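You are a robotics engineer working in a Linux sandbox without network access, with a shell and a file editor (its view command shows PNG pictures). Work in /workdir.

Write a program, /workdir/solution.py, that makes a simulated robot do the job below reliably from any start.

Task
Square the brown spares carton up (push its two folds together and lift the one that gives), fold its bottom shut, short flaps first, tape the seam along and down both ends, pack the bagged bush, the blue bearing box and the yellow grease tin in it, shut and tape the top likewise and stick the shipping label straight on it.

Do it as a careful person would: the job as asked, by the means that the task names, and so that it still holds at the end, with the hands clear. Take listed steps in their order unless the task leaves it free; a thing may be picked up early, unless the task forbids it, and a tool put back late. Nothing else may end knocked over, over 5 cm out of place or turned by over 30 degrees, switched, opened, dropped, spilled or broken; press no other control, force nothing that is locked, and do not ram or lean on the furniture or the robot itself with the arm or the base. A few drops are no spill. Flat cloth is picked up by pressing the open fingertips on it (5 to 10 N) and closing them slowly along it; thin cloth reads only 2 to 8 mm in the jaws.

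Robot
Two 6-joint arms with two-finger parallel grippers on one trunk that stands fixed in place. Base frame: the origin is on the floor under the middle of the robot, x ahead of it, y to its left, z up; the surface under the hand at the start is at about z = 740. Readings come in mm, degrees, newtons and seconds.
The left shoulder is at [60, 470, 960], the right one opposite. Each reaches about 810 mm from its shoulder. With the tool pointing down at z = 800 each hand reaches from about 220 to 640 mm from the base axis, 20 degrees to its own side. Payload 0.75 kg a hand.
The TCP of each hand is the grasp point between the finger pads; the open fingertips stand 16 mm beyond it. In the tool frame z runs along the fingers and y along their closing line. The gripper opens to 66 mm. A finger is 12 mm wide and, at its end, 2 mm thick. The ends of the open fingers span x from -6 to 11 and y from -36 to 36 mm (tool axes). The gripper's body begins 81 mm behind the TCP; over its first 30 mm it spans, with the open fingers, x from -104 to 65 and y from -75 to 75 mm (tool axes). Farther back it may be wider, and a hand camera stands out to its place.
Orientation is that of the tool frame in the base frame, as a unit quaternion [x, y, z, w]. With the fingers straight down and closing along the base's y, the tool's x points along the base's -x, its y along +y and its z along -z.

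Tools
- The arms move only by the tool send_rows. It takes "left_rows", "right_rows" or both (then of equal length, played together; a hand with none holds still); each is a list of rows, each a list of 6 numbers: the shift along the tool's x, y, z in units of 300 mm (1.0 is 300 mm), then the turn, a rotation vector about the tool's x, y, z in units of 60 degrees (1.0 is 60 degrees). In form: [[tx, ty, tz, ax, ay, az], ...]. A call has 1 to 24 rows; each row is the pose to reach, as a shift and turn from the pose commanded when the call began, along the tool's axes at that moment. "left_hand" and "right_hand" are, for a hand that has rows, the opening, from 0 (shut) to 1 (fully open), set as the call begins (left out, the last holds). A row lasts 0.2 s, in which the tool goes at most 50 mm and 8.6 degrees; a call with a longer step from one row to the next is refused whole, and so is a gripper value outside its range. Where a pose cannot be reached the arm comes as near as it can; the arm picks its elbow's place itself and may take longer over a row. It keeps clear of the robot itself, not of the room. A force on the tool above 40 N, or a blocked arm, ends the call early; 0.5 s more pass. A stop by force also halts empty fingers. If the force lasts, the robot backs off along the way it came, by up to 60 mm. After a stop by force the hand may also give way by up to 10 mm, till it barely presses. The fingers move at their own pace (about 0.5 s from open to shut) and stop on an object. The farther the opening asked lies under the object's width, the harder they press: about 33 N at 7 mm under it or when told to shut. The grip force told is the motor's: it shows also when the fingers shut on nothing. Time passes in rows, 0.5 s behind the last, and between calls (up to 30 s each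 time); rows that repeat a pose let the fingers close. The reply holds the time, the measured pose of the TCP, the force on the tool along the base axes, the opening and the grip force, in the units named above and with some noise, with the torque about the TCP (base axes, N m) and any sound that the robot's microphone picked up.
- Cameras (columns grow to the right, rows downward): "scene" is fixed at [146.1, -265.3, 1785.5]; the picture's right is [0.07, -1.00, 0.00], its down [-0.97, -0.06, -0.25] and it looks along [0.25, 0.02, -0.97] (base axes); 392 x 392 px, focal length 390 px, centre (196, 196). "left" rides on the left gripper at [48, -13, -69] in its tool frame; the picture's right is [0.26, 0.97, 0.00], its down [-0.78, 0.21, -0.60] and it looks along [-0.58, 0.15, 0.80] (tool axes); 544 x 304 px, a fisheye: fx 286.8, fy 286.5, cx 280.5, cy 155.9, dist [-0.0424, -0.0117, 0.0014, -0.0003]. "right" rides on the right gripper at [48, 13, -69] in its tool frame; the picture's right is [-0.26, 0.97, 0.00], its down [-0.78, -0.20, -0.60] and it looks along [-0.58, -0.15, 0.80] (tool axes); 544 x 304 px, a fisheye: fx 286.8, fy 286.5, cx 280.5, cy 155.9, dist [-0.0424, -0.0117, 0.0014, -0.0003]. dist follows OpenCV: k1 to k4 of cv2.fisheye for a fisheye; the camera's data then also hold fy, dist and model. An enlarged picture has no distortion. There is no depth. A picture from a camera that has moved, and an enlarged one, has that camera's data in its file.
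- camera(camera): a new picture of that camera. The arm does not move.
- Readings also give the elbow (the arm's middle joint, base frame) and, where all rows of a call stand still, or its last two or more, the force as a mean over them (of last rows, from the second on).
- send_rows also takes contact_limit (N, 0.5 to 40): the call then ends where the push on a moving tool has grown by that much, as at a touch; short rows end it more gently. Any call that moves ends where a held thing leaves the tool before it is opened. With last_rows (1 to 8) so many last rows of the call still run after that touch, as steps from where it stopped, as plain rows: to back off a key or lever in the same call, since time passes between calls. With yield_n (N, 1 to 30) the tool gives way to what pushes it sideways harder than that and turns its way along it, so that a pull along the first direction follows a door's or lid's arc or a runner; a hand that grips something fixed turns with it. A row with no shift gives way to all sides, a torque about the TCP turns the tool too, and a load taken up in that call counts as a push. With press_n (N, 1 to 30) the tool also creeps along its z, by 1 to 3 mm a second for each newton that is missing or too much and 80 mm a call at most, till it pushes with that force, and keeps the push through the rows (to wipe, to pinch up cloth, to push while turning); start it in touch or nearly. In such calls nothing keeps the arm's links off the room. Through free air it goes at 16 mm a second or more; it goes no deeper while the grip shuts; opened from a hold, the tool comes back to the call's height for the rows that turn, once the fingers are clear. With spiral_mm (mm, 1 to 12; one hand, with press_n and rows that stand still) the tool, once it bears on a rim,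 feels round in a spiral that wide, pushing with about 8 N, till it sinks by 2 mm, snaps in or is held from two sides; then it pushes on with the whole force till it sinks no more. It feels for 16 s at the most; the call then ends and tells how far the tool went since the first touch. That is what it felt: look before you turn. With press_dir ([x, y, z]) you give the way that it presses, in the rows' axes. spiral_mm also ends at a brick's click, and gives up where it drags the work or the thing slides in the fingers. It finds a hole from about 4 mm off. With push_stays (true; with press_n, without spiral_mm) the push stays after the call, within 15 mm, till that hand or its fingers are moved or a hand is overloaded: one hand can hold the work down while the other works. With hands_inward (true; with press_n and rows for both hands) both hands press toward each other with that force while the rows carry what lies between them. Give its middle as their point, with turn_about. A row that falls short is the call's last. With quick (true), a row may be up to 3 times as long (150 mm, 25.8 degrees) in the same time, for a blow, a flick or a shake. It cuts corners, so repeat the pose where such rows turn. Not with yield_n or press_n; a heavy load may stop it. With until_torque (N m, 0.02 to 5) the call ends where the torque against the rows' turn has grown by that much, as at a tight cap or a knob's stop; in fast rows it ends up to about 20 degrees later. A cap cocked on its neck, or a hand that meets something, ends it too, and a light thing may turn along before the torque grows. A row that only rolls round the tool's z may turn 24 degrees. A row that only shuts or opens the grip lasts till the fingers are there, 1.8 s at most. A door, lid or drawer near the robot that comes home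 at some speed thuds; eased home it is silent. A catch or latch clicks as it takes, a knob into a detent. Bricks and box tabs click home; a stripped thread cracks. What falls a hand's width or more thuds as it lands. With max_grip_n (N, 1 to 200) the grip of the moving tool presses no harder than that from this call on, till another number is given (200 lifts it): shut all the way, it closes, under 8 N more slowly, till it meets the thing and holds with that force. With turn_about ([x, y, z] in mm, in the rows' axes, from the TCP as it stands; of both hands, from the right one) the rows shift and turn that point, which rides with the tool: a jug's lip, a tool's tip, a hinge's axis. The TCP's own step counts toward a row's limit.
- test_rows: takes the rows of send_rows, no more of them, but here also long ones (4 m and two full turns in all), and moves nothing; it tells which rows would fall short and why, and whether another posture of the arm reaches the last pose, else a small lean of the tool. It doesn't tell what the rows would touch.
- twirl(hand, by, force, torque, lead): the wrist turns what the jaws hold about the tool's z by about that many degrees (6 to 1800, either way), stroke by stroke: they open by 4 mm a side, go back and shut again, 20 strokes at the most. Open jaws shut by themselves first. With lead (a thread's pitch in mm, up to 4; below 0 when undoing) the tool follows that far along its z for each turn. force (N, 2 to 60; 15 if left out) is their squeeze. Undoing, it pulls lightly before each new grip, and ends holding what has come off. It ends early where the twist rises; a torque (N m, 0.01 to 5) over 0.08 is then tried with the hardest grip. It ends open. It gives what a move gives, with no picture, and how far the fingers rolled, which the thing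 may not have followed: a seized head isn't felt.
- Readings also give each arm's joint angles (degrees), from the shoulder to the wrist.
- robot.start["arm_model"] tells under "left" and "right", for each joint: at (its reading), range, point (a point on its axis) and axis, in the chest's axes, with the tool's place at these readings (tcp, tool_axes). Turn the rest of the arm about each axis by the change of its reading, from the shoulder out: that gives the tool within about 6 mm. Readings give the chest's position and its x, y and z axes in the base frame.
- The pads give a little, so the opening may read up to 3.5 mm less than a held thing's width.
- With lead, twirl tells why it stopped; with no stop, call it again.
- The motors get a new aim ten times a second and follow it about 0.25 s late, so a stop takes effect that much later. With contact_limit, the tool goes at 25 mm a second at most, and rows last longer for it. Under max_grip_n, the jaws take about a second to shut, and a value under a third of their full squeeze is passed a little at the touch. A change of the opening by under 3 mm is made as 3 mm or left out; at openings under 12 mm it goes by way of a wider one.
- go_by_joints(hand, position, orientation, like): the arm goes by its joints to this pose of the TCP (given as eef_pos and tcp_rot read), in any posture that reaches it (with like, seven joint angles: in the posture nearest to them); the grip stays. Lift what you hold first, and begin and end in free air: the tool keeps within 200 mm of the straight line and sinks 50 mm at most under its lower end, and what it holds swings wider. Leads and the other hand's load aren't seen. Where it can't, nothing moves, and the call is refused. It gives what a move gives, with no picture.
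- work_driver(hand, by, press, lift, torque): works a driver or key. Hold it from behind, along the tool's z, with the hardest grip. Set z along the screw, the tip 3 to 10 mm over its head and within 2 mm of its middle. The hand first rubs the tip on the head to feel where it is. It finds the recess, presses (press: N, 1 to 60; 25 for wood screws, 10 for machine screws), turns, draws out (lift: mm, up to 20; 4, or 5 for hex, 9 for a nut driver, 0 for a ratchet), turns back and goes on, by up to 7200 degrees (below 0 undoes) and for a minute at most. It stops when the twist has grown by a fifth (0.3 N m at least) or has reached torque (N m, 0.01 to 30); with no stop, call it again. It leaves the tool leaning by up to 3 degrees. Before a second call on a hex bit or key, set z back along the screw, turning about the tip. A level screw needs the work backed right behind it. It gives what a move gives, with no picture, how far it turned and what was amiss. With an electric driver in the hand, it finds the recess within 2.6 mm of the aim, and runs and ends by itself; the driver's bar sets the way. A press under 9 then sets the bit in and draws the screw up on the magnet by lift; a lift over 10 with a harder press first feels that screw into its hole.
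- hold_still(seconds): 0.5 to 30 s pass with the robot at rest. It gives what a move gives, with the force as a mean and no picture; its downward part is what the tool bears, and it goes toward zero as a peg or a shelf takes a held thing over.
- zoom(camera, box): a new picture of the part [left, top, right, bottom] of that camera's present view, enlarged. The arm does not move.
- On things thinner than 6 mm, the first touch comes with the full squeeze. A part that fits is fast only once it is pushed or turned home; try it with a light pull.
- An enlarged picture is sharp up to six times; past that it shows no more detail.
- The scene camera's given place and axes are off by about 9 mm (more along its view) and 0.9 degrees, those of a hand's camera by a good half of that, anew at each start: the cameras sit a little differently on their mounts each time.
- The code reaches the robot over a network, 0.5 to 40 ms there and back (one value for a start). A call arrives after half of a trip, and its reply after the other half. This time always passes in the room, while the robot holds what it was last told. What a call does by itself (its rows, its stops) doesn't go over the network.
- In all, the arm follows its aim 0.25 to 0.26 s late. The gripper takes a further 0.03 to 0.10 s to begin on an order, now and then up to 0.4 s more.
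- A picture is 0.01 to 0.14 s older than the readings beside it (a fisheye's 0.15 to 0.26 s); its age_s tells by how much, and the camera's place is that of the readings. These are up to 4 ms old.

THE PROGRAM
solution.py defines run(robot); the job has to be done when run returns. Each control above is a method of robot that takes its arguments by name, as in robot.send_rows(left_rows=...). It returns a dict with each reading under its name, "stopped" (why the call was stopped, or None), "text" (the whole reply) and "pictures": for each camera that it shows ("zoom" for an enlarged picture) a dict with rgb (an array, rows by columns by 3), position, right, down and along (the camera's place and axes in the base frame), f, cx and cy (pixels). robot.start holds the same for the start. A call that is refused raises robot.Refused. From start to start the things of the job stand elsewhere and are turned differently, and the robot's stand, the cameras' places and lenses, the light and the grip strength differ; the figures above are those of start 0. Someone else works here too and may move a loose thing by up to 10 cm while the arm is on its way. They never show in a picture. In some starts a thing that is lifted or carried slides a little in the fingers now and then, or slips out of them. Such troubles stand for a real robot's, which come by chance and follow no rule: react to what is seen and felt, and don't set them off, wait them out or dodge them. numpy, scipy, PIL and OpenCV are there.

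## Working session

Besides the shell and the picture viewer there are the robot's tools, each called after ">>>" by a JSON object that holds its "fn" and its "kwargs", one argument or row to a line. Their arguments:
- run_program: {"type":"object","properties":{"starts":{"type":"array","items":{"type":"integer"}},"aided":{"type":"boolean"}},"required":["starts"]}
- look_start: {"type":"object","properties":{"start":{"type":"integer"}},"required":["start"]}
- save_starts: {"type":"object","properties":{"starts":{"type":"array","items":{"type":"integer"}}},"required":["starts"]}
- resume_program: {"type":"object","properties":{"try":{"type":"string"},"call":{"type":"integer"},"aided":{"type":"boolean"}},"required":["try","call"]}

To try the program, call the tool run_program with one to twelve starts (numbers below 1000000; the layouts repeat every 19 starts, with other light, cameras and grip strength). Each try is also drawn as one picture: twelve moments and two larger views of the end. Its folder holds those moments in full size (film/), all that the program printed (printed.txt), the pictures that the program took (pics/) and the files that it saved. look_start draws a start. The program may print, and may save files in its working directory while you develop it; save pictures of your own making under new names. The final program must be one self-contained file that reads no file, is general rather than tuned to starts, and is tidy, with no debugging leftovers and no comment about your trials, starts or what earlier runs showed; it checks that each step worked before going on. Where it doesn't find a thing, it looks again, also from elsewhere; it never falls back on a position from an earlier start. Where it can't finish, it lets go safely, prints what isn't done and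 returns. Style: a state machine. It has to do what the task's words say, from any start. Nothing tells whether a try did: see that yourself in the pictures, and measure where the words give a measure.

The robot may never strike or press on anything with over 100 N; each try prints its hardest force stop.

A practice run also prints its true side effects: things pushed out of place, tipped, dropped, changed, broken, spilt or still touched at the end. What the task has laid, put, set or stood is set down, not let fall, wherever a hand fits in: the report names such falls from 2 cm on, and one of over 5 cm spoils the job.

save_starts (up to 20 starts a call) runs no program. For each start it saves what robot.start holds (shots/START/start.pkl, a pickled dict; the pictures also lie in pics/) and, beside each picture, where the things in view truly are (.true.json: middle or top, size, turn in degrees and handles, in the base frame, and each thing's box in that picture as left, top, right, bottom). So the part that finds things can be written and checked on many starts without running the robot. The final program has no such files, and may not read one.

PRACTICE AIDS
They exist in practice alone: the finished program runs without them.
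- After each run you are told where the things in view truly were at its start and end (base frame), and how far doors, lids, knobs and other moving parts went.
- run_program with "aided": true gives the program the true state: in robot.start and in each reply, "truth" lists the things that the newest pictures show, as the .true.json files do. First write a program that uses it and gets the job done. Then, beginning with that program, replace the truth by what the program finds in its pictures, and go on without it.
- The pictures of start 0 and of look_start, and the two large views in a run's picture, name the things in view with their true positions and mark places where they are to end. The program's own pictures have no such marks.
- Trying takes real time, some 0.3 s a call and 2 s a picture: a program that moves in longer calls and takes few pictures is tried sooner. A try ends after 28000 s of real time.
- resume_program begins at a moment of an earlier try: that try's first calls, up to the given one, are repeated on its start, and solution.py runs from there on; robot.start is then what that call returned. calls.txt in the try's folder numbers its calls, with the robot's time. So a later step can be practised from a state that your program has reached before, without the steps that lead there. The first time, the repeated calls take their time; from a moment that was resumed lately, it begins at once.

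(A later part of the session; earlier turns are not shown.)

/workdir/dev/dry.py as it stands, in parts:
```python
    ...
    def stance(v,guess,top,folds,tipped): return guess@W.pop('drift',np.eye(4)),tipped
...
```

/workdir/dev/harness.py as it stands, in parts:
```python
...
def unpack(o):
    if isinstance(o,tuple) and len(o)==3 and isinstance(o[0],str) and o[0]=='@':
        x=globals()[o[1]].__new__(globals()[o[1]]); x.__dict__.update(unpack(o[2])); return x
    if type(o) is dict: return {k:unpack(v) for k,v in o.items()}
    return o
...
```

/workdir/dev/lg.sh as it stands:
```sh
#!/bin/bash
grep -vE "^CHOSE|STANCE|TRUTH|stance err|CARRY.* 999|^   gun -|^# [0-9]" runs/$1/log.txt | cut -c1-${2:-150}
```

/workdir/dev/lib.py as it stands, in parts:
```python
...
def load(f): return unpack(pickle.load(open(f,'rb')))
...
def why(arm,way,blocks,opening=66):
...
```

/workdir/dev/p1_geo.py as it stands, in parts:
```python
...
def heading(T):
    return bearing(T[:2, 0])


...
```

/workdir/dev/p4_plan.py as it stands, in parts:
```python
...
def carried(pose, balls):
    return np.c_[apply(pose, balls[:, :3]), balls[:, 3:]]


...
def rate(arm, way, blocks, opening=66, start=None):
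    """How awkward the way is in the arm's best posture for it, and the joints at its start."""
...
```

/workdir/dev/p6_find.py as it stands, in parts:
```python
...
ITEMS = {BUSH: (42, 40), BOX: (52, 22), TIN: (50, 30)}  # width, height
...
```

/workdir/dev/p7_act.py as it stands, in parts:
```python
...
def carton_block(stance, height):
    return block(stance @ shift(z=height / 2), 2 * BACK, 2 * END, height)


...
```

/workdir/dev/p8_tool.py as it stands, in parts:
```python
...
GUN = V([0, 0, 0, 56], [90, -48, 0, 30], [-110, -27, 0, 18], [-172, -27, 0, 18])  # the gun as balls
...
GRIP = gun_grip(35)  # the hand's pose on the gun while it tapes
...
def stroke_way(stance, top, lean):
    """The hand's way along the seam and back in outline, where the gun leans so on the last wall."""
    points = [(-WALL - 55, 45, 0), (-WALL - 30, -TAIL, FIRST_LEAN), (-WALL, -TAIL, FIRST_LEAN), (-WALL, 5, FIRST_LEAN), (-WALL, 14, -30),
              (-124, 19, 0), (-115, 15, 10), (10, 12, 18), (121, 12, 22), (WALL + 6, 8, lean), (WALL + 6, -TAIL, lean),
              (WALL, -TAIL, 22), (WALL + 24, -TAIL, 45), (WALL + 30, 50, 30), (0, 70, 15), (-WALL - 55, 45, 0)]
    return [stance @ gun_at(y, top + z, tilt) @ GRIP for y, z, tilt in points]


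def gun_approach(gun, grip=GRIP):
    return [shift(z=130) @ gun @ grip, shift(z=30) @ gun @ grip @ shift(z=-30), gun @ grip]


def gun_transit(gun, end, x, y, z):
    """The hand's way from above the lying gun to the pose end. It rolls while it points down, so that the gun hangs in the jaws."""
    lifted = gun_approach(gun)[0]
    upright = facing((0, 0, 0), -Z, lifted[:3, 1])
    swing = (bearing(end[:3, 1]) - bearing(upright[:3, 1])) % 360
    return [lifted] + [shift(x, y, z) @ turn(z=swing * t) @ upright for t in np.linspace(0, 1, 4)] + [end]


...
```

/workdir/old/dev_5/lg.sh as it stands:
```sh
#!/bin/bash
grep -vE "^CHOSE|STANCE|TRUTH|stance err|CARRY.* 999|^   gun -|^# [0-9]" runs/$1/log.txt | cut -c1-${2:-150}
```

```bash
cd /workdir && cat dev/p2_arm.py dev/p3_see.py
```

```text
# ---------------------------------------------------------------- arms

SHOULDER = {'left': V(60, 470, 960), 'right': V(60, -470, 960)}
SIGN = {'left': -1, 'right': 1}
UPPER, ELBOW_OFFSET, FORE, WRIST = 305.9, 11.23, 300.0, 199.7
LIMITS = V([-175, 175], [-104, 70], [2, 178], [-175, 175], [-105, 126], [-175, 175])
FRICTION = V(0.08, 0.74, 0.42, 0.16, 0.2, 0.16)  # degrees by which a joint trails its command
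STIFFNESS = V(84, 280, 230, 60, 96, 12)  # N m per radian
NO_PUSH, NO_LOAD = np.zeros(3), np.zeros((0, 4))


class Trouble(Exception):
    """A step did not work out."""


class Refusal(Trouble):
    """The robot would not make a move."""


def expect(condition, trouble):
    if not condition:
        raise Trouble(trouble)


def links(hand, q):
    """Poses of the shoulder, the elbow, the forearm's end, the wrist and the TCP."""
    s = SIGN[hand]
    shoulder = shift(*SHOULDER[hand]) @ turn(z=s * q[0])
    elbow = shoulder @ turn(y=q[1] + ELBOW_OFFSET) @ shift(z=UPPER) @ turn(y=q[2] - ELBOW_OFFSET)
    fore = elbow @ shift(z=FORE) @ turn(z=s * q[3])
    wrist = fore @ turn(y=q[4])
    return shoulder, elbow, fore, wrist, wrist @ turn(z=s * q[5]) @ shift(z=WRIST)


def forward(hand, q):
    return links(hand, q)[-1]


def inverse(hand, T):
    """Both elbow-up joint solutions for a TCP pose; none where it is out of reach."""
    s = SIGN[hand]
    w = T[:3, 3] - T[:3, 2] * WRIST - SHOULDER[hand]
    d = norm(w)
    if not 30 < d < UPPER + FORE - 0.5:
        return []
    azimuth, polar = bearing(w), bearing([w[2], norm(w[:2])])
    q2 = polar - np.degrees(np.arccos((UPPER ** 2 + d * d - FORE ** 2) / (2 * UPPER * d))) - ELBOW_OFFSET
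    pitch = polar + np.degrees(np.arccos((FORE ** 2 + d * d - UPPER ** 2) / (2 * FORE * d)))
    M = (turn(z=azimuth) @ turn(y=pitch)).T @ T
    q4, q5, q6 = bearing(M[:2, 2]), np.degrees(np.arccos(np.clip(M[2, 2], -1, 1))), bearing([-M[2, 0], M[2, 1]])
    q = V(s * azimuth, q2, pitch - q2, s * q4, q5, s * q6)
    return [q, twin(q)]


def twin(q):
    """The other posture of the wrist that gives the same pose."""
    return V(*q[:3], wrap(q[3] + 180), -q[4], wrap(q[5] + 180))


def margin(q):
    return np.minimum(q - LIMITS[:, 0], LIMITS[:, 1] - q).min()


def jacobian(hand, q):
    """TCP motion (m, rad; base axes) for each joint's motion (rad)."""
    shoulder, elbow, fore, wrist, tool = links(hand, q)
    s = SIGN[hand]
    axes = np.array([s * Z, shoulder[:3, 1], elbow[:3, 1], s * fore[:3, 2], fore[:3, 1], s * tool[:3, 2]])
    pivots = np.array([T[:3, 3] for T in (shoulder, shoulder, elbow, fore, fore, fore)])
    return np.hstack([np.cross(axes, tool[:3, 3] - pivots) / 1000, axes]).T


def sag(q):
    """Degrees by which the joints sink under the arm's own weight."""
    upper, fore, tool = sin(q[1] + ELBOW_OFFSET), sin(q[1] + q[2]), forward('right', np.r_[0, q[1:]])[0, 2]
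    return V(0, 1.1 * upper + 0.42 * fore + 0.4 * tool, 0.38 * fore + 0.35 * tool, 0, 0, 0)


class Arm:
    """One arm: its calibration, where it is, where it should be and what it was told."""

    def __init__(self, hand):
        self.hand = hand
        self.offset = np.zeros(6)  # true minus read joint angles
        self.base = np.zeros(3)  # true minus given place of the shoulder
        self.mount = np.zeros(6)  # true against given place of the camera
        self.read = self.goal = self.sent = None
        self.way = np.zeros(6)  # side of the friction on which each joint lies
        self.trim = np.zeros(6)
        self.push = np.zeros(6)  # force and torque that the tool should exert
        self.load = NO_LOAD  # balls that fill what the hand carries, in the tool's frame

    @property
    def pose(self):
        return shift(*self.base) @ forward(self.hand, self.read + self.offset)

    @property
    def aim(self):
        return shift(*self.base) @ forward(self.hand, self.goal + self.offset)

    def solve(self, T, near=None, room=1.5):
        found = [q - self.offset for q in inverse(self.hand, shift(*-self.base) @ T)]
        if near is not None:
            found.sort(key=lambda q: np.abs(q - near).sum())
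        return found[0] if found and margin(found[0]) > room else None

    def command(self, q, push):
        """The joint command that brings the soft arm to q while it exerts this push."""
        self.way = np.clip(self.way + 2 * (q - self.goal), -1, 1)
        self.goal, self.push = q, push
        bend = np.degrees(jacobian(self.hand, q).T @ push / STIFFNESS)
        sent = q - sag(q) + self.way * FRICTION + self.trim + bend
        return np.clip(sent, LIMITS[:, 0] + 0.3, LIMITS[:, 1] - 0.3)

    def rest(self):
        """After a stop the robot takes the measured pose as its command."""
        self.goal, self.sent = self.read.copy(), self.read.copy()
        self.way, self.trim, self.push = np.zeros((3, 6))


class Rig:
    """The robot, moved and read in calibrated poses."""

    def __init__(self, robot):
        self.robot = robot
        self.reading = {}
        self.arm = {hand: Arm(hand) for hand in HANDS}
        self.scene_mount = np.zeros(6)
        self.scene_given = robot.start['pictures']['scene']
        self.balance = {camera: tint(data['rgb']) for camera, data in robot.start['pictures'].items()}
        self.note(robot.start)
        self.rest()

    def rest(self):
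        for arm in self.arm.values():
            arm.rest()

    def note(self, reply):
        self.reading.update({k: v for k, v in reply.items() if k.startswith(HANDS)})
        for hand, arm in self.arm.items():
            arm.read = np.delete(V(*self.reading[hand + '_joint angles']), 2)
            if arm.sent is not None and abs(wrap(arm.read[3] - arm.sent[3])) > 90:
                arm.goal, arm.sent = twin(arm.goal), twin(arm.sent)
        return reply

    def order(self, control, commands, **arguments):
        """Call a control that brings the arms to these joint commands."""
        try:
            reply = getattr(self.robot, control)(**arguments)
        except self.robot.Refused as refusal:
            for hand in commands:
                self.arm[hand].goal = self.arm[hand].read
            raise Refusal(f'the robot refused a move: {refusal}')
        for hand, q in commands.items():
            self.arm[hand].sent = q
        if self.note(reply)['stopped']:
            self.rest()
            raise Trouble(reply['stopped'])

    def pose(self, hand):
        return self.arm[hand].pose

    def aim(self, hand):
        return self.arm[hand].aim

    def force(self, hand):
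        return V(*self.reading[hand + '_force'])

    def width(self, hand):
        return self.reading[hand + '_grip_width']

    def move(self, ways, step=40, swing=7, **options):
        """Go straight through each hand's poses."""
        ways = {hand: list(np.reshape(way, (-1, 4, 4))) for hand, way in ways.items()}
        count = max(map(len, ways.values()))
        ways = {hand: [self.aim(hand)] + way + way[-1:] * (count - len(way)) for hand, way in ways.items()}
        paths = {hand: [self.arm[hand].goal] for hand in ways}
        for i in range(count):
            legs = {hand: local(way[i], way[i + 1]) for hand, way in ways.items()}
            rows = int(max(max(norm(leg[:3]) / step, norm(leg[3:]) / swing) for leg in legs.values())) + 1
            for hand, leg in legs.items():
                for j in range(1, rows + 1):
                    T = ways[hand][i] @ small(leg * j / rows)
                    q = self.arm[hand].solve(T, paths[hand][-1])
                    expect(q is not None, f'the {hand} hand cannot reach {T[:3, 3].round()}')
                    paths[hand].append(q)
        self.play({hand: path[1:] for hand, path in paths.items()}, **options)

    def play(self, paths, push=None, grip=None, **options):
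        """Play joint paths; the pushes change evenly on the way, the grips at its start."""
        count = len(next(iter(paths.values())))
        joints = {}
        for hand, path in paths.items():
            arm = self.arm[hand]
            end = np.r_[push[hand], 0, 0, 0][:6] if hand in (push or {}) else arm.push
            pushes = np.linspace(arm.push, end, count + 1)[1:]
            joints[hand] = [arm.sent] + [arm.command(q, w) for q, w in zip(path, pushes)]
        rows = []
        for i in range(count):
            legs = [local(forward(hand, q[i]), forward(hand, q[i + 1])) for hand, q in joints.items()]
            jolt = max(np.abs(q[i + 1] - q[i]).max() for q in joints.values())
            parts = int(max(jolt / 13, *(max(norm(leg[:3]) / 47, norm(leg[3:]) / 8.2) for leg in legs))) + 1
            rows += [{hand: q[i] + (q[i + 1] - q[i]) * (j + 1) / parts for hand, q in joints.items()}
                     for j in range(parts)]
        options.update({hand + '_hand': float(np.clip(mm / 66, 0, 1)) for hand, mm in (grip or {}).items()})
        for first in range(0, len(rows), 24):
            part = rows[first:first + 24]
            for hand in paths:
                start = forward(hand, self.arm[hand].sent)
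                options[hand + '_rows'] = [(local(start, forward(hand, row[hand])) / np.repeat([300, 60], 3)).tolist()
                                           for row in part]
            self.order('send_rows', part[-1], **options)

    def stay(self, hands, rows=3, **options):
        self.play({hand: [self.arm[hand].goal] * rows for hand in hands}, **options)

    def settle(self, hands, within=1.5, tries=2):
        """Take up what the soft joints still lack."""
        for _ in range(tries):
            late = [hand for hand in hands if norm(local(self.pose(hand), self.aim(hand))[:3]) > within]
            if not late:
                break
            for arm in (self.arm[hand] for hand in late):
                lack = arm.goal - arm.read
                arm.way = np.where(np.abs(lack) > 0.15, np.sign(lack), arm.way)
                arm.trim = np.clip(arm.trim + 0.8 * lack, -3, 3)
            self.stay(late, 2)

    def grip(self, openings, rows=4, **options):
        self.stay(openings, rows, grip=openings, **options)

    def jump(self, hand, q):
        """Go to these joint readings through free air; gently, by rows, if the elbow is stretched, where haste reads as a blow."""
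        arm = self.arm[hand]
        arm.trim = np.zeros(6)
        if min(q[2], arm.goal[2]) > 60 or (V(q[4], arm.goal[4]) * np.sign(q[4])).min() < 15:
            sent = arm.command(q, np.zeros(6))
            told = forward(hand, sent)
            with suppress(Refusal):
                return self.order('go_by_joints', {hand: sent}, hand=hand, position=told[:3, 3].tolist(), like=np.insert(sent, 2, 0).tolist(),
                                  orientation=Rotation.from_matrix(told[:3, :3]).as_quat().tolist())
            say('REFUSED', hand, arm.goal.round(), q.round())  # DEV
        shares = (1 - cos(np.linspace(0, 180, int(np.abs(q - arm.goal).max() / 7) + 5)[1:])) / 2
        self.play({hand: arm.goal + np.outer(shares, q - arm.goal)}, push={hand: NO_PUSH})

    def picture(self, camera, data):
        view = View(data, self.balance[camera])
        if camera == 'scene':
            seat = View(self.scene_given).pose
            view.pose = seat @ small(self.scene_mount) @ inv(seat) @ view.pose
        else:
            arm = self.arm[camera]
            view.on_tool = inv(forward(camera, arm.read)) @ view.pose
            view.joints = arm.read
            view.pose = arm.pose @ remount(view.on_tool, arm.mount)
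        return view

    def see(self, camera):
        return self.picture(camera, self.note(self.robot.camera(camera=camera))['pictures'][camera])

    def look(self, point, size):
        """An enlarged scene picture of about this many mm round a point."""
        whole = self.picture('scene', self.scene_given)
        half = min(size / 2 * whole.f[0] / norm(point - whole.pose[:3, 3]), whole.centre.min() - 1)
        u = np.clip(whole.project(point), half, 2 * whole.centre - half)
        reply = self.robot.zoom(camera='scene', box=np.r_[u - half, u + half].tolist())
        return self.picture('scene', reply['pictures']['zoom'])


# ---------------------------------------------------------------- pictures

LENS = {hand: facing(V(47.8, 12.8 * s, -69.4), V(-0.578, -0.153 * s, 0.802), V(-0.775, -0.206 * s, -0.597))
        for hand, s in SIGN.items()}
SIGHT = {hand: unit(LENS[hand][:3, 2] + V(0.25, 0, 0.1)) for hand in HANDS}  # where the fingers hide least


def remount(on_tool, mount):
    return shift(*(on_tool[:3, 3] + mount[:3])) @ turn(*mount[3:]) @ shift(*-on_tool[:3, 3]) @ on_tool


def opened(mask, size=3):
    return cv2.morphologyEx(mask.astype(np.uint8), cv2.MORPH_OPEN, np.ones((size, size), np.uint8)) > 0


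def grown(mask, size):
    return cv2.dilate(mask.astype(np.uint8), np.ones((size, size), np.uint8)) > 0


def crossings(score, where, most):
    """Some of the sub-pixel places at which the score changes its sign."""
    found = []
    for axis in (0, 1):
        after = np.roll(score, -1, axis)
        hit = where & (score * after < 0)
        hit[-1, :] = hit[:, -1] = False
        y, x = np.nonzero(hit)
        t = score[hit] / (score[hit] - after[hit])
        found.append(np.c_[x + t * axis, y + t * (1 - axis)] + 0.5)
    return np.random.default_rng(0).permutation(np.vstack(found))[:most]


def tint(rgb):
    """Factors for red, green and blue that make the green mat in this picture grey."""
    image = cv2.blur(rgb.astype(np.float32), (3, 3)).reshape(-1, 3) + 2
    red, _, blue = np.log(image / image[:, 1:2]).T
    mat = (red < -0.17) & (red > -0.55) & (blue < -0.05) & (blue > -0.45) & (image[:, 1] > 45)
    return np.exp(-V(np.median(red[mat]), 0, np.median(blue[mat]))) if mat.sum() > 500 else V(1.38, 1, 1.23)


# least and most red, least and most blue (as logs of their ratio to green), least brightness; all against the mat
COLOURS = {'mat': (-0.16, 0.13, -0.2, 0.16, 0.25), 'card': (0.4, 0.78, -0.4, 0.0, 0.3), 'tape': (0.56, 0.98, -1.9, -0.4, 0.25),
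           'red': (1.0, 3, -0.4, 0.5, 0.1), 'yellow': (0.2, 0.56, -4, -0.35, 1.0), 'blue': (-1.5, 0.2, 0.42, 2, 0.2),
           'pale': (0.16, 0.45, 0.04, 0.33, 0.8), 'white': (0.16, 0.45, 0.0, 0.33, 1.2)}


class View:
    """A picture with its camera."""

    def __init__(self, data, balance=1.0):
        self.rgb, self.balance = data['rgb'], balance
        self.pose = shift(*data['position'])
        self.pose[:3, :3] = Rotation.from_matrix(np.column_stack([data[k] for k in ('right', 'down', 'along')])).as_matrix()
        self.f = V(data['f'], data.get('fy', data['f']))
        self.centre = V(data['cx'], data['cy'])
        self.dist = data.get('dist')

    def bend(self, angle):
        return 1 + sum(k * angle ** (2 * i + 2) for i, k in enumerate(self.dist))

    def project(self, points):
        p = apply(inv(self.pose), points)
        r = norm(p[..., :2], axis=-1, keepdims=True) + 1e-9
        angle = np.minimum(np.arctan2(r, p[..., 2:]), 1.4)
        return self.centre + self.f * p[..., :2] / r * (np.tan(angle) if self.dist is None else angle * self.bend(angle))

    def rays(self, pixels):
        """Unit directions of pixels in the camera's own axes."""
        xy = (np.asarray(pixels, float) - self.centre) / self.f
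        r = norm(xy, axis=-1, keepdims=True) + 1e-9
        angle = np.arctan(r)
        if self.dist is not None:
            for _ in range(9):
                angle = r / self.bend(np.minimum(angle, 1.4))
        return np.concatenate([xy / r * np.sin(angle), np.cos(angle)], -1)

    @cached_property
    def image(self):
        return (cv2.GaussianBlur(self.rgb.astype(np.float32), (0, 0), 0.7) + 2) * self.balance

    @cached_property
    def masks(self):
        level = self.image[..., 1]
        red, blue = np.log(self.image[..., 0] / level), np.log(self.image[..., 2] / level)
        hues = {name: (red > c[0]) & (red < c[1]) & (blue > c[2]) & (blue < c[3]) for name, c in COLOURS.items()}
        table = (hues['mat'] | hues['card']) & (level > 30)
        usual = np.median(level[table]) if table.mean() > 0.03 else 110
        masks = {name: hue & (level > COLOURS[name][4] * usual) for name, hue in hues.items()}
        return dict(masks, bright=(level > 0.6 * usual) & ~masks['mat'] & ~masks['card'])

    def mask(self, *colours):
        return np.any([self.masks[name] for name in colours], axis=0)

    def sample(self, values, points):
        """The values of the pixels in which the points appear."""
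        u = (self.project(points) - 0.5).reshape(-1, 2)
        return ndimage.map_coordinates(values.astype(np.float32), u.T[::-1], order=1).reshape(np.shape(points)[:-1])

    def at(self, points, *colours):
        """How much the picture has these colours where the points appear; without colours, whether they appear."""
        return self.sample(self.mask(*colours) if colours else self.rgb.max(2) > 3, points)

    def outline(self, colours, ground=(), most=300):
        """Rays to the places where these colours meet those of the ground, or any other."""
        thing = opened(self.mask(*colours))
        ground = opened(self.mask(*ground)) if ground else ~ndimage.binary_fill_holes(thing)
        thing, ground = (cv2.GaussianBlur(mask.astype(np.float32), (0, 0), 1.5) for mask in (thing, ground))
        return self.rays(crossings(thing - ground, (thing > 0.08) & (ground > 0.08), most))

    def card_outline(self, most=400):
        """Rays to the places where card meets the mat."""
        near = grown(opened(self.mask('card')), 7) & grown(opened(self.mask('mat')), 7)
        return self.rays(crossings(self.image[..., 0] - 1.33 * self.image[..., 1], near, most))

    def misses(self, rays, pose, quads):
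        """Pixels by which each ray misses the outline of the quads at this pose."""
        return outside(rays, apply(inv(self.pose) @ pose, quads)) * self.f[0]


def grid(frame, length, width, step):
    """Points in rows and columns on the frame's xy plane."""
    x, y = np.mgrid[-length / 2:length / 2 + 1e-6:step, -width / 2:width / 2 + 1e-6:step]
    return apply(frame, np.dstack([x, y, 0 * x]))


def patches(mask):
    """The mask's connected parts, the largest first."""
    labels, count = ndimage.label(mask)
    return [labels == i + 1 for i in np.argsort(-np.bincount(labels.ravel())[1:])[:8]]


def rectangle(points):
    """Middle, size and turn (within 45 degrees) of the least rectangle round points in a plane."""
    middle, size, yaw = cv2.minAreaRect(points[:, :2].astype(np.float32))
    return V(*middle), V(*size)[::1 if abs(wrap(yaw, 180)) <= 45 else -1], wrap(yaw, 90)


def outside(rays, quads):
    """Angle by which each ray from the origin misses the union of the quads; below 0 inside."""
    normals = np.cross(quads, np.roll(quads, -1, 1))
    normals /= norm(normals, axis=2, keepdims=True) + 1e-12
    middle = quads.mean(1)
    middle /= norm(middle, axis=1, keepdims=True)
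    normals *= -np.sign(np.einsum('qed,qd->qe', normals, middle))[..., None]
    by_edges = (rays @ normals.reshape(-1, 3).T).reshape(len(rays), len(quads), 4).max(2)
    spread = np.arccos(np.einsum('qed,qd->qe', quads / norm(quads, axis=2, keepdims=True), middle).min(1).clip(-1, 1))
    return np.maximum(by_edges, np.arccos((rays @ middle.T).clip(-1, 1)) - spread).min(1)


def slopes(function, x, step=1e-3):
    value = function(x)
    return value, np.column_stack([(function(x + d) - value) / step for d in step * np.eye(len(x))])


def robust_fit(misses, spread, widest=16.0):
    """Parameters of about this spread that make most misses (px) vanish; their covariance; the share that fits."""
    x, spread = np.zeros(len(spread)), np.asarray(spread, float)
    for scale in np.geomspace(widest, 0.5, 6):
        for _ in range(6):
            e, J = slopes(lambda v: misses(v * spread), x)
            weight = 60 / max(len(e), 1) / (scale ** 2 + e ** 2)
            H = J.T @ (J * weight[:, None]) + np.eye(len(x))
            change = np.linalg.solve(H, J.T @ (weight * e) + x)
            x = x - change
            if np.abs(J @ change).max(initial=0) < 0.15 * scale:
                break
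    return x * spread, inv(H) * np.outer(spread, spread), np.sum(np.abs(e) < 1.2) / max(len(e), 1)


# ---------------------------------------------------------------- the carton's shape

LENGTH, WIDTH, CARD, FLAP = 240.0, 170.0, 3.7, 86.0
HALF_HEIGHT = (46.8, 50.8)  # of the short and of the long walls
END, BACK = LENGTH / 2 + CARD, WIDTH / 2 + CARD  # from the middle to the outer face of a short and of a long wall
OPEN_END, SHUT_END = HALF_HEIGHT[1] + FLAP, HALF_HEIGHT[1] + CARD  # from the middle to an open and to a shut end
TALL, LOW = OPEN_END + SHUT_END, 2 * SHUT_END  # the height of the shut upper end over open and over shut flaps
OPEN = (0,) * 4  # the folds of an open end's flaps


def panels(angle=90.0, top=(0, 0, 0, 0), bottom=(0, 0, 0, 0)):
    """Both faces of all walls and flaps: x runs along the seam, z to the top; sides left, back, right, front."""
    across = WIDTH * V(-cos(angle), sin(angle), 0)
    corners = [X * LENGTH / 2 * i + across / 2 * j for i, j in ((1, -1), (1, 1), (-1, 1), (-1, -1))]
    quads = []
    for side in range(4):
        a, b = corners[side], corners[(side + 1) % 4]
        along = unit(b - a)
        out, up = V(along[1], -along[0], 0), Z * HALF_HEIGHT[side % 2]
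        for face in (0, CARD):
            quads.append(np.array([a - up, b - up, b + up, a + up]) + out * face)
            for end, fold in ((1, top[side]), (-1, bottom[side])):
                hinge = end * up + out * CARD / 2 + (out * cos(fold) + end * Z * sin(fold)) * (face - CARD / 2)
                p, q, reach = a + 3 * along + hinge, b - 3 * along + hinge, FLAP * (end * Z * cos(fold) - out * sin(fold))
                quads.append([p, q, q + reach, p + reach])
    return np.array(quads)


def lying(x, y, yaw, angle):
    """Pose of the carton that lies on its front wall, whose middle is at x, y; yaw is the way to its top."""
    return shift(x, y, TABLE + CARD) @ turn(z=yaw) @ facing((0, 0, 0), X, Z) @ shift(*V(-cos(angle), sin(angle), 0) * WIDTH / 2)


def box_faces(low, high):
    """The six faces of a box between two corners."""
    corners = V(*itertools.product(*zip(low, high)))
    return corners[[[0, 1, 3, 2], [4, 5, 7, 6], [0, 1, 5, 4], [2, 3, 7, 6], [0, 2, 6, 4], [1, 3, 7, 5]]]


def drum_faces(radius, low, high):
    """Faces that cover an upright cylinder: overlapping strips across its ends, and its sides."""
    strips = [apply(turn(z=a), box_faces((-radius, -radius * 0.134, low), (radius, radius * 0.134, high))[[0, 1, 4, 5]])
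              for a in range(0, 180, 15)]
    return np.vstack(strips)
```

```bash
cd /workdir && dev/lg.sh 075_start30 170 | tail -60
```

```text
#405 pinch r p [ 421 -293  829] e [-0.9 -0.1 -0.3] F [ 1  1 -4] w 6.7 q [ 27  22 107  -3  50  -1]
== ready_gun #406 t 630
   GUN [ 528. -568.] -5 err [-5.2  2.3 -0.4]
   gun 63 (340, -580, 960) 999
ASTRAY [-5.9  0.8  0.   0.   0.  -3.5] 0
#419 squeeze l p [309 -62 826] e [3.7 0.7 4.4] F [-7 16  2] w 0.0 q [ 60  41 105 -26 -38  18]
#419 squeeze r p [ 428 -314  823] e [-1.2 -3.5 -2.1] F [ 10 -14  -2] w 50.2 q [   2   45   90   44   88 -128]
#420 turned l p [310 -62 844] e [5.5 1.1 3.2] F [-7 13 -2] w 0.0 q [ 60  38 105 -27 -35  20]
#420 turned r p [ 440 -308  844] e [-1.4 -4.  -1. ] F [  2 -12  -2] w 50.2 q [   4   46   84   43   94 -123]
== ready_gun #423 t 652
   GUN [ 527. -568.] -5 err [-5.6  2.3 -0.4]
   gun 67 (340, -580, 960) 999
   gun 67 (340, -580, 960) 999
   gun 67 (340, -580, 960) 999
   gun 67 (340, -580, 960) 999
   gun 67 (340, -580, 960) 999
   gun 67 (340, -580, 960) 999
   gun 67 (340, -580, 960) 999
TROUBLE ready_gun there is no way to lead the tape gun over the carton | expect:117 < set_gun_handy:2122 < ready_gun:2216
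== ready_gun #432 t 664
   GUN [ 527. -568.] -5 err [-5.5  2.  -0.5]
   gun 67 (340, -580, 960) 999
   gun 67 (340, -580, 960) 999
   gun 67 (340, -580, 960) 999
   gun 67 (340, -580, 960) 999
   gun 67 (340, -580, 960) 999
   gun 67 (340, -580, 960) 999
   gun 67 (340, -580, 960) 999
TROUBLE ready_gun there is no way to lead the tape gun over the carton | expect:117 < set_gun_handy:2122 < ready_gun:2216
== ready_gun #438 t 668
   GUN [ 527. -568.] -5 err [-5.6  2.1 -0.4]
   gun 67 (340, -580, 960) 999
   gun 67 (340, -580, 960) 999
   gun 67 (340, -580, 960) 999
   gun 67 (340, -580, 960) 999
   gun 67 (340, -580, 960) 999
   gun 67 (340, -580, 960) 999
   gun 67 (340, -580, 960) 999
TROUBLE ready_gun there is no way to lead the tape gun over the carton | expect:117 < set_gun_handy:2122 < ready_gun:2216
== ready_gun #444 t 673
   GUN [ 528. -568.] -5 err [-5.4  2.2 -0.4]
   gun 67 (340, -580, 960) 999
   gun 67 (340, -580, 960) 999
   gun 67 (340, -580, 960) 999
   gun 67 (340, -580, 960) 999
   gun 67 (340, -580, 960) 999
   gun 67 (340, -580, 960) 999
   gun 67 (340, -580, 960) 999
TROUBLE ready_gun there is no way to lead the tape gun over the carton | expect:117 < set_gun_handy:2122 < ready_gun:2216
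== ready_gun #450 t 678
   GUN [ 527. -568.] -5 err [-5.5  2.  -0.4]
   gun 67 (340, -580, 960) 999
   gun 67 (340, -580, 960) 999
   gun 67 (340, -580, 960) 999
   gun 67 (340, -580, 960) 999
   gun 67 (340, -580, 960) 999
   gun 67 (340, -580, 960) 999
   gun 67 (340, -580, 960) 999
TROUBLE ready_gun there is no way to lead the tape gun over the carton | expect:117 < set_gun_handy:2122 < ready_gun:2216
END t 683 calls 456 ['shut and tape its top', 'stick the label on'] {'ready_gun': 5}
```

```bash
cd /workdir && grep -n "^def \|^class " dev/p7_act.py && sed -n '/^def plan_stance/,/^def fold_short_flaps/p' dev/p7_act.py
```

```text
14:def tips_at(point, along, closing):
19:def flat_frame(place):
23:def tube_block(place, angle):
29:def stop_at(flat, y, z, lean=24):
34:def pusher_at(flat, y, z, lean=0):
39:def pusher_on_arc(flat, angle):
45:def squaring_ways(flat, slide):
54:def squaring_sweep(place, slide):
67:def drag_sweep(place, goal):
72:def drag_room(place, blocks):
77:def plan_squaring(rig, place, table, blocks, loose):
107:def plan_drag(rig, place, goal, blocks):
128:def drag_flat(rig, place, goal, blocks):
151:def pop_open(rig, flat):
179:def square_carton(rig, place, angle, slide, blocks):
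227:def carton_block(stance, height):
231:def carton_box(top, folds, tipped):
237:def tipped_block(stance, *posture):
242:def open_carton(stance, height):
249:def work_room(stance):
254:def plan_stance(rig, table, blocks):
272:def turning_frames(start, end, posture, blocks):
287:def plan_turn(rig, start, end, posture, blocks):
322:def turn_carton(rig, start, end, posture, blocks):
351:def short_flap(side, top, fold, radius):
357:def upright_flaps(stance, top):
361:def fold_short_flaps(rig, stance, top, blocks):
386:def crease_short_flap(rig, stance, top, side, blocks):
415:def fold_long_flaps(rig, stance, top, blocks):
def plan_stance(rig, table, blocks):
    """Where the carton should stand, so that it has room and the hands can turn it."""
    best = np.inf, None
    for rank, (x, y, yaw) in enumerate(STANCES):
        stance = level(x, y, TABLE, yaw)
        points = grid(stance @ shift(z=50), 2 * BACK, 2 * END, 11).reshape(-1, 3)
        cost = (3 * rank + 3 * max(0, 30 - gap(points, [TRUNK, *blocks])) + 3 * max(0, 15 - gap(work_room(stance), blocks))
                + 1.5 * max(0, 10 - inside(table, points).min()))
        for start, posture in ((level(x - 15, y - 50), (TALL, OPEN, -90)), (stance, (LOW, OPEN, -180))):
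            if cost < best[0]:
                cost += sum(entry[0] - 25 for entry in plan_turn(rig, start, stance, posture, blocks).values()) / 2
        if cost < best[0]:
            best = cost, stance
    expect(best[1] is not None, 'there is no room to stand the carton up')
    say('STANCE plan', best[1][:2, 3], round(heading(best[1])), round(best[0]))  # DEV
    return best[1]


def turning_frames(start, end, posture, blocks):
    """Poses of the carton's middle on its way to stand upright at the end, lifted clear of the table, the trunk and the blocks."""
    points, angle = skin(box_faces(*carton_box(*posture))), -posture[2]
    shares, swing = np.linspace(0, 1, max(abs(angle) // 15, 3) + 1), wrap(heading(end) - heading(start))
    choices = sorted(itertools.product(range(0, 49, 12), [0], range(20, 101, 10)), key=lambda by: by[0] + by[2] / 2)
    frames, lifts = [], []
    for t in shares:
        T = level(*start[:2, 3] * (1 - t) + end[:2, 3] * t, 0, heading(start) + swing * t) @ turn(y=angle * t)
        T[2, 3] = TABLE - carried(T, points)[:, 2].min()
        frames.append(T)
        lifts.append(next((by for least in (18, 8, 0) for by in choices if gap(carried(shift(*by) @ T, points), [TRUNK, *blocks]) > least), choices[0]))
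    lifts = np.maximum(ndimage.maximum_filter1d(lifts, 3, 0) - 10, np.maximum(lifts, np.outer(20 + 10 * sin(180 * shares), Z)))
    return frames[:1] + [shift(*by) @ T for by, T in zip(lifts, frames)] + frames[-1:], np.r_[0, shares, 1]


def plan_turn(rig, start, end, posture, blocks):
    """For each hand the cost, the way and its first joints, to set the carton (by its top, folds and tipping) upright at the end.

    The right hand's two fingertips turn it about its length; the left hand's shut fingers roll along as its bearing."""
    angle, swing = -posture[2], wrap(heading(end) - heading(start))
    frames, shares = turning_frames(start, end, posture, blocks)
    spot = {0: (0, 20), 180: (0, -30)}.get(angle, (-20 * sin(angle) * (posture[0] == LOW), 30))  # x and z of the hands on the end walls

    def whole(hand, way):
        before, after = (shift(*frames[i][:3, 1] * SIDE[hand] * 25) @ way[i] for i in (0, -1))
        return [shift(z=70) @ before, before] + way + [after, shift(z=70) @ after]

    def bearing_way(lean, aside, roll):
        hand = turn(z=heading(start) + swing / 2 + aside) @ facing((0, 0, -2), V(0, -cos(lean), -sin(lean)), X)
        return whole('left', [shift(*apply(T, V(spot[0], END + 3 * sin(lean), spot[1]))) @ hand @ turn(z=roll - angle * t) @ shift(-3, 0, -16)
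                              for T, t in zip(frames, shares)])

    def turning_way(roll, first, last, flip):
        leans = first + (last - first) * shares
        return whole('right', [T @ tips_at(V(spot[0], -END - 5 * abs(sin(lean)), spot[1]),
                                           Y * cos(lean) - V(sin(roll), 0, cos(roll)) * sin(lean), flip * V(cos(roll), 0, -sin(roll)))
                               for T, lean in zip(frames, leans)])

    if angle > 135:
        turnings = [(roll, first, -last, flip) for roll in (0, -15, 15) for first, last in ((15, 25), (25, 30), (28, 36)) for flip in (1, -1)]
    else:
        turnings = [(roll - angle / 2, lean, lean, flip) for roll in (15, 0, -15, -28) for lean in (15, 23, 30) for flip in (1, -1)]
    plan = {}
    for hand, make, options in (('left', bearing_way, itertools.product((22, 30), (0, -15), range(0, 360, 45))), ('right', turning_way, turnings)):
        cost, option, q = best_of(rig.arm[hand], make, options, blocks, TURNING_JAWS[hand])
        plan[hand] = cost, make(*option), q
        TAG[hand] = option  # DEV
    return plan


def turn_carton(rig, start, end, posture, blocks):
    """Squeeze the carton by its end walls, turn it as planned and set it down."""
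    plan = plan_turn(rig, start, end, posture, blocks)
    expect(all(q is not None for _, _, q in plan.values()), 'the arms find no clear way to turn the carton')
    say('CHOSE turn', *[(round(c), TAG[h], q.round()) for h, (c, w, q) in plan.items()])  # DEV
    ways = {hand: way for hand, (_, way, _) in plan.items()}
    rig.grip(TURNING_JAWS, 2)
    for hand in HANDS:
        travel(rig, hand, plan[hand][2], blocks + [tipped_block(start, *posture)])

    def squeeze(stance, force):
        return {hand: -SIDE[hand] * force * stance[:3, 1] for hand in HANDS}

    rig.move({hand: ways[hand][1] for hand in HANDS})
    rig.move({hand: ways[hand][2] for hand in HANDS}, step=8)
    rig.stay(HANDS, 4, push=squeeze(start, 14))
    show(rig, 'squeeze')  # DEV
    span = sum(SIDE[hand] * (rig.pose(hand) - rig.aim(hand))[:3, 3] @ start[:3, 1] for hand in HANDS)
    expect(abs(span) < 16, 'the hands do not feel the carton between them')
    rig.move({hand: ways[hand][3:-3] for hand in HANDS}, step=16, swing=4.5, push=squeeze(end, 14))
    show(rig, 'turned')  # DEV
    rig.move({hand: shift(z=-2) @ ways[hand][-3] for hand in HANDS}, step=6)
    rig.stay(HANDS, 2, push=squeeze(end, 0))
    rig.move({hand: ways[hand][-2:] for hand in HANDS}, step=20)


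# ---------------------------------------------------------------- the flaps
# top is the height of the carton's upper face once its flaps are shut.

def short_flap(side, top, fold, radius):
    """A point on a short flap's outer face, and the way into that face."""
    normal = V(0, side * cos(fold), sin(fold))
    return V(0, side * (LENGTH / 2 - radius * sin(fold)), top - 2 * CARD + radius * cos(fold)) + CARD * normal, -normal


def upright_flaps(stance, top):
    return [block(stance @ shift(side * (WIDTH + CARD) / 2, 0, top - CARD + FLAP / 2), CARD, LENGTH - 6, FLAP) for side in (1, -1)]


def fold_short_flaps(rig, stance, top, blocks):
```

```bash
cd /workdir && cat dev/lib.py && ls runs/075_start30/ck_* | tail -8 && ls runs/075_start31/ck_* | tail -8 && ls runs/075_start29/ck_* | tail -8 && sed -n '/^STANCES/,+3p' dev/p7_act.py
```

```text
import glob,pickle,json,time,os,sys
for f in sorted(glob.glob('/workdir/dev/p[0-9]_*.py')): exec(compile(open(f).read(),f,'exec'))
np.set_printoptions(precision=1, suppress=True, linewidth=200)
say=print
h_=open('/workdir/dev/harness.py').read(); exec(h_[h_.index('def pack'):h_.index('def save')])
def load(f): return unpack(pickle.load(open(f,'rb')))
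def truth(s):
    T={}
    for c in ('left','right','scene'): T.update({t['name']:t for t in json.load(open(f'/workdir/shots/{s}/pics/000_{c}.true.json'))['things']})
    return T
def trueplace(T):
    for n,off in (('left wall',V(0,35)),('back wall',V(0,-170))):
        t=T.get('brown spares carton '+n)
        if t:
            yaw=bearing(-V(*t['axis'])); return V(*(V(*t['centre'][:2])-turn(z=yaw)[:2,:2]@off),yaw)
def ortho(v,z,x0,x1,y0,y1,k=3,T=np.eye(4)):
    xs=np.arange(x0,x1,1/k); ys=np.arange(y1,y0,-1/k)
    P=np.stack([*np.meshgrid(xs,ys),np.full((len(ys),len(xs)),z)],-1)
    u=v.project(apply(T,P)).astype(np.float32)-0.5
    im=cv2.remap(v.rgb[:,:,::-1],u[...,0],u[...,1],cv2.INTER_CUBIC).copy()
    for x in range(int(np.ceil(x0/20))*20,x1,20):
        cv2.line(im,(int((x-x0)*k),0),(int((x-x0)*k),8),(255,255,255)); cv2.putText(im,str(x),(int((x-x0)*k)-10,20),0,0.33,(255,255,255))
        for y in range(int(np.ceil(y0/20))*20,y1,20):
            cv2.circle(im,(int((x-x0)*k),int((y1-y)*k)),1,(255,255,255),-1)
    for y in range(int(np.ceil(y0/20))*20,y1,20): cv2.putText(im,str(y),(0,int((y1-y)*k)+4),0,0.33,(255,255,255))
    return im
def why(arm,way,blocks,opening=66):
    way=dense(way); out=[]
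    for first in inverse(arm.hand,way[0]):
        path=[first]
        for i,T in enumerate(way):
            q=arm.solve(T,path[-1],-90)
            if q is None: out.append('reach@%d/%d'%(i,len(way))); break
            path.append(q)
        else:
            path=np.array(path[1:]); G=np.array([[gap(hull(arm,q,opening)[len(arm.load):-4],[TABLE_TOP])]+[gap(hull(arm,q,opening),[b]) for b in [TRUNK]+blocks] for q in path]); i,j=np.unravel_index(G.argmin(),G.shape)
            m=np.minimum(path-LIMITS[:,0],LIMITS[:,1]-path); a,b=np.unravel_index(m.argmin(),m.shape)
            out.append('room %.0f(b%d@%d/%d) jolt %.0f@%d marg %.0f(q%d@%d) q5 %.0f q3 %.0f'%(G.min(),j,i,len(way),np.abs(np.diff(path,axis=0)).max(initial=0),np.abs(np.diff(path,axis=0)).max(1,initial=0).argmax() if len(path)>1 else 0,m.min(),b+1,a,np.abs(path[:,4]).min(),path[:,2].min()))
    return ' | '.join(out) or 'reach@0'
runs/075_start30/ck_379_fold_shorts.pkl
runs/075_start30/ck_387_crease_shorts.pkl
runs/075_start30/ck_406_ready_gun.pkl
runs/075_start30/ck_423_ready_gun.pkl
runs/075_start30/ck_432_ready_gun.pkl
runs/075_start30/ck_438_ready_gun.pkl
runs/075_start30/ck_444_ready_gun.pkl
runs/075_start30/ck_450_ready_gun.pkl
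runs/075_start31/ck_267_return_gun.pkl
runs/075_start31/ck_279_check_tape.pkl
runs/075_start31/ck_289_turn_over.pkl
runs/075_start31/ck_293_pack.pkl
runs/075_start31/ck_294_pack.pkl
runs/075_start31/ck_295_pack.pkl
runs/075_start31/ck_296_pack.pkl
runs/075_start31/ck_297_pack.pkl
runs/075_start29/ck_410_check_tape.pkl
runs/075_start29/ck_420_turn_over.pkl
runs/075_start29/ck_432_pack.pkl
runs/075_start29/ck_444_pack.pkl
runs/075_start29/ck_455_pack.pkl
runs/075_start29/ck_466_pack.pkl
runs/075_start29/ck_475_pack.pkl
runs/075_start29/ck_484_pack.pkl
STANCES = [(355, -185, 29), (370, -185, 30), (350, -205, 27), (338, -195, 26), (385, -185, 31), (375, -165, 32), (365, -215, 31),
           (335, -200, 23), (400, -180, 32), (322, -200, 23), (325, -215, 21)]
TURNING_JAWS = {'left': 0, 'right': 50}
TAG = {}  # DEV
```

```bash
cd /workdir && cat dev/harness.py | head -150
```

```text
# ================= DEV HARNESS
import pickle, base64, traceback, time
np.set_printoptions(precision=1, suppress=True, linewidth=250)
LOG=open('log.txt','w')
def say(*a): print(*a,file=LOG,flush=True)
class Spy:
    def __init__(s,robot,n=0): s.r=robot; s.n=n; s.start=robot.start; s.Refused=robot.Refused; s.truth={t['name']:t for t in robot.start.get('truth') or []}; s.fresh=[]; s.t=0
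    def __getattr__(s,k):
        f=getattr(s.r,k)
        def call(**kw):
            s.n+=1
            r=f(**kw); s.t=r.get('t',s.t); s.text=r.get('text')
            if r.get('truth'): s.fresh=r['truth']; s.truth.update({t['name']:t for t in r['truth']})
            if r.get('stopped'): say('  STOP #%d'%s.n,r['stopped'][:160])
            for key in r:
                if 'sound' in key and r[key]: say('  SOUND #%d'%s.n,r[key])
            return r
        return call
def pack(o):
    if type(o).__name__ in('Arm','View','Rig','Job'): return ('@',type(o).__name__,pack(o.__dict__))
    if type(o) is dict: return {k:pack(v) for k,v in o.items() if k not in('robot','image','masks')}
    return o
def unpack(o):
    if isinstance(o,tuple) and len(o)==3 and isinstance(o[0],str) and o[0]=='@':
        x=globals()[o[1]].__new__(globals()[o[1]]); x.__dict__.update(unpack(o[2])); return x
    if type(o) is dict: return {k:unpack(v) for k,v in o.items()}
    return o
def save(job,name):
    g=job.rig; job.t=g.robot.t; p=pack(job); p[2]['rig'][2]['scene_given']=dict(g.scene_given,rgb=None)
    pickle.dump((g.robot.n,p,name),open('ck_%03d_%s.pkl'%(g.robot.n,name),'wb'))
def begin(robot):
    global Rig
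    real=Rig
    if CK: Rig=lambda robot: None
    job=Job(Spy(robot)); state='survey'; Rig=real
    if CK:
        sig=lambda r: V(*r['left_eef_pos'],*r['right_eef_pos'],*r['left_joint angles'],*r['right_joint angles'],*V(*r['left_force']),*V(*r['right_force']))
        here=sig(robot.start)
        n,p,state=min((pickle.loads(base64.b64decode(c)) for c in CK),key=lambda c:norm(sig(c[1][2]['rig'][2]['reading'])-here)+1000*(abs(c[1][2].get('t',robot.start['t'])-robot.start['t'])>3))
        fresh=job.__dict__; job=unpack(p); old='tipped' not in job.__dict__; job.__dict__={**fresh,**job.__dict__}
        if old:
            job.tipped=0 if job.stance is not None else -90; job.top=TALL if job.top>150 else LOW; job.slide=job.plan and job.plan[1]
        g=job.rig; far=norm(sig(g.reading)-here); g.robot=Spy(robot,n); g.note(robot.start); say('resumed',state,n,round(far,1))
    elif CACHE:
        g=job.rig; here=V(*robot.start['left_eef_pos'],*robot.start['right_eef_pos'])
        for sig,S,arms,sm,place in pickle.loads(base64.b64decode(KNOWN)):
            if norm(sig-here)<1:
                for h in HANDS: g.arm[h].offset,g.arm[h].mount,g.arm[h].base=arms[h]
                g.scene_mount=sm; job.calibrated=True
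    return job,state
def show(g,tag='',hands=HANDS):
    for h in hands:
        P,A=g.pose(h),g.aim(h)
        say(f'#{g.robot.n} {tag} {h[0]} p',P[:3,3].round().astype(int),'e',P[:3,3]-A[:3,3],'F',g.force(h).round().astype(int),'w',g.width(h),'q',g.arm[h].read.round().astype(int))
def keep(v,name):
    if PICS: cv2.imwrite(name+'.png',v.rgb[:,:,::-1]); pickle.dump(pack(v),open(name+'.pkl','wb'))
    return v
def tr(g,tag=''):
    out=[]
    for t in sorted(g.robot.fresh,key=lambda t:t['name']):
        n=t['name'].replace('brown spares ','').replace('carton ','')
        if 'now' in t and abs(t['now'])>2.5: out.append(''.join(w[0] for w in n.split())+f"={t['now']:.0f}")
        elif n in('carton',) or 'tape' in n: out.append(f"{n[-6:]}@{V(*t['centre']).astype(int)} y{t.get('yaw')} t{t.get('tilt')}")
    if out: say('   TRUTH',tag,' '.join(out))
def pic(g,name,p=(340,-170,900),size=520):
    if not PICS: return
    v=g.look(V(*p),size); v.truth=g.robot.fresh; keep(v,name); tr(g,name)
def walls(g): pass
def check_stance(job):
    g=job.rig; t={t['name']:t for t in g.robot.fresh}.get('brown spares carton')
    if t:
        S=level(*t['centre'][:2],TABLE,t['yaw']+90)@shift(86.85*(1 if job.top>150 else -1))
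        say('   stance err',local(S,job.stance)[[0,1,5]]); tr(g)
def check_item(job,name):
    t={t['name']:t for t in job.rig.robot.fresh}.get(name); P=job.items[name]
    say('   ITEM',name[:6],P[:2,3].round(),*(['err',P[:2,3]-t['centre'][:2],round(wrap(heading(P)-t['yaw'],90))*(name==BOX),'z',t['foot_top_z'],'tilt',t['tilt']] if t else []))
def check_gun(job):
    t={t['name']:t for t in job.rig.robot.fresh}.get('red tape gun')
    say('   GUN',job.gun[:2,3].round(),round(heading(job.gun)),*(['err',local(level(*t['centre'],t['yaw'])@shift(38,10),job.gun)[[0,1,5]]] if t else []))
def check_label(job,frame):
    t={t['name']:t for t in job.rig.robot.fresh}.get('shipping label')
    if t: say('   LABEL true',apply(inv(frame),t['centre']),round(wrap(t['yaw']-heading(frame),90)),t['tilt'],t['foot_top_z'])
def inhand(g,H):
    if not PICS: return
    G=g.pose('right')@inv(H); g.look(G[:3,3],400)
    for t in g.robot.fresh:
        if 'gun' in t['name']:
            a=apply(inv(G),V(*t['centre']))-V(-38,-10,0); b=apply(inv(G),V(*t['handles'][0]))-V(-131.4,-27,0)
            say('   INHAND mid',a,'handle',b,'roller~',a+(a-b)*1.5,'w',g.width('right'),g.reading['right_grasp_force'])
STOP_AT=None; CACHE=True; PICS=True
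def run(robot):
    job,name=begin(robot); state=getattr(job,name); g=job.rig
    every=Counter()
    while state and job.visits[state.__name__]<VISITS:
        job.visits[state.__name__]+=1
        save(job,state.__name__); say('==',state.__name__,'#%d'%g.robot.n,'t',round(g.robot.t))
        if STOP_AT and STOP_AT(job,state.__name__): break
        try: state=state()
        except Trouble as trouble:
            every[state.__name__]+=1
            say('TROUBLE',state.__name__,trouble,'|',' < '.join('%s:%d'%(f.name,f.lineno) for f in traceback.extract_tb(trouble.__traceback__)[:0:-1]))
            try: state=job.recover(state,trouble)
            except Exception: say(traceback.format_exc()); print('EXC'); break
        except Exception: say(traceback.format_exc()); print('EXC'); break
        if state and state.__name__=='survey' and job.calibrated:
            pickle.dump((V(*robot.start['left_eef_pos'],*robot.start['right_eef_pos']),{h:(a.offset,a.mount,a.base) for h,a in g.arm.items()},g.scene_mount,job.place),open('cal.pkl','wb'))
    left=[step for step in STEPS if step not in job.done]; say('END t',round(g.robot.t),'calls',g.robot.n,left,dict(every))
    print('Not done: '+'; '.join(left) if left else 'Done.')
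_see,_look=Rig.see,Rig.look
def _keep(g,v,tag):
    if PICS and hasattr(g.robot,'fresh'): v.truth=g.robot.fresh; keep(v,'v%03d%s'%(g.robot.n,tag))
    return v
Rig.see=lambda g,c: _keep(g,_see(g,c),c[0])
Rig.look=lambda g,p,s: _keep(g,_look(g,p,s),'z')
```

```bash
cd /workdir && cat > tmp/a1.py <<'E'
exec(open('/workdir/dev/lib.py').read())
job=unpack(pickle.load(open('runs/075_start30/ck_450_ready_gun.pkl','rb'))[1])
arm=job.rig.arm['right']; print(job.gun[:2,3],heading(job.gun),job.stance[:2,3],heading(job.stance),job.work[:2,3],heading(job.work))
blocks=job.blocks('gun',*ITEMS); print([ (inv(b[0])[:3,3].round(),b[1]) for b in blocks])
print(arm.offset,arm.base)
_,q=rate(arm,gun_approach(job.gun),blocks,45); print(q)
arm.load=carried(inv(GRIP),GUN)
first=stroke_way(job.stance,job.top,0)[0]
for via in itertools.product((340,400),(-520,-580),(960,1030,1100)):
    print(via,why(arm,gun_transit(job.gun,first,*via),blocks+[carton_block(job.stance,job.top+20)],22))
E
python3 tmp/a1.py; dev/lg.sh 075_start30 170 | grep -n " gun \|STANCE plan" | head
```

```text
[ 527.6 -567.7] -5.369369821180376 [ 371.3 -188.4] 29.073623218695428 [ 370. -185.] 29.999999999999996
[(array([ 784., -342.,  858.]), array([ 50., 290., 150.])), (array([607.,  19., 778.]), array([59. , 60. , 37.5])), (array([582.,  11., 807.]), array([57., 38.,  2.]))]
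[-0.6 -0.2  0.3  2.6  1.7  0.3] [ 1.8 -0.3  0.4]
[ -20.4    3.7  129.1 -147.7  -17.4  -47.1]
(340, -520, 960) room 11(b5@16/37) jolt 21@0 marg 0(q6@5) q5 14 q3 117 | room 11(b5@16/37) jolt 351@24 marg -8(q4@5) q5 17 q3 117
(340, -520, 1030) room 57(b5@17/37) jolt 21@0 marg 0(q6@6) q5 14 q3 111 | room 57(b5@17/37) jolt 351@25 marg -8(q4@6) q5 17 q3 111
(340, -520, 1100) room 58(b5@38/39) jolt 19@0 marg 0(q6@8) q5 14 q3 97 | room 58(b5@38/39) jolt 351@27 marg -8(q4@8) q5 17 q3 97
(340, -580, 960) room 19(b1@26/37) jolt 21@0 marg 11(q6@4) q5 14 q3 117 | room 19(b1@26/37) jolt 351@22 marg -8(q4@4) q5 17 q3 117
(340, -580, 1030) room 58(b5@38/39) jolt 18@0 marg 11(q6@6) q5 14 q3 108 | room 58(b5@38/39) jolt 351@24 marg -8(q4@6) q5 17 q3 108
(340, -580, 1100) room 58(b5@39/40) jolt 18@0 marg 11(q6@7) q5 14 q3 94 | room 58(b5@39/40) jolt 351@25 marg -8(q4@7) q5 17 q3 94
(400, -520, 960) room 17(b5@17/35) jolt 26@0 marg -2(q6@4) q5 14 q3 109 | room 17(b5@17/35) jolt 351@23 marg -8(q4@4) q5 17 q3 109
(400, -520, 1030) room 58(b5@35/36) jolt 24@0 marg -2(q6@5) q5 14 q3 99 | room 58(b5@35/36) jolt 351@24 marg -8(q4@5) q5 17 q3 99
(400, -520, 1100) room 58(b5@37/38) jolt 21@0 marg -2(q6@7) q5 14 q3 86 | room 58(b5@37/38) jolt 351@26 marg -8(q4@7) q5 17 q3 86
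(400, -580, 960) room 58(b5@36/37) jolt 22@0 marg 8(q6@4) q5 14 q3 106 | room 58(b5@36/37) jolt 351@22 marg -8(q4@4) q5 17 q3 106
(400, -580, 1030) room 58(b5@36/37) jolt 21@0 marg 8(q6@5) q5 14 q3 96 | room 58(b5@36/37) jolt 351@23 marg -8(q4@5) q5 17 q3 96
(400, -580, 1100) room 58(b5@38/39) jolt 19@0 marg 8(q6@7) q5 14 q3 82 | room 58(b5@38/39) jolt 351@25 marg -8(q4@7) q5 17 q3 82
12:   gun 67 (340, -580, 1030) 89
16:   gun 67 (340, -580, 1030) 89
44:   gun 71 (340, -580, 1030) 89
59:   gun 71 (340, -580, 1030) 89
62:   gun in hand: roller [ 0.1 -1.1  0.6] [-0.9 -0.6  1.   0.7  0.4  0.2]
64:   gun after [-0.2 -2.  -0.6  0.2  4.  -1.5]
167:   gun 63 (340, -580, 960) 999
175:   gun 67 (340, -580, 960) 999
176:   gun 67 (340, -580, 960) 999
177:   gun 67 (340, -580, 960) 999
```

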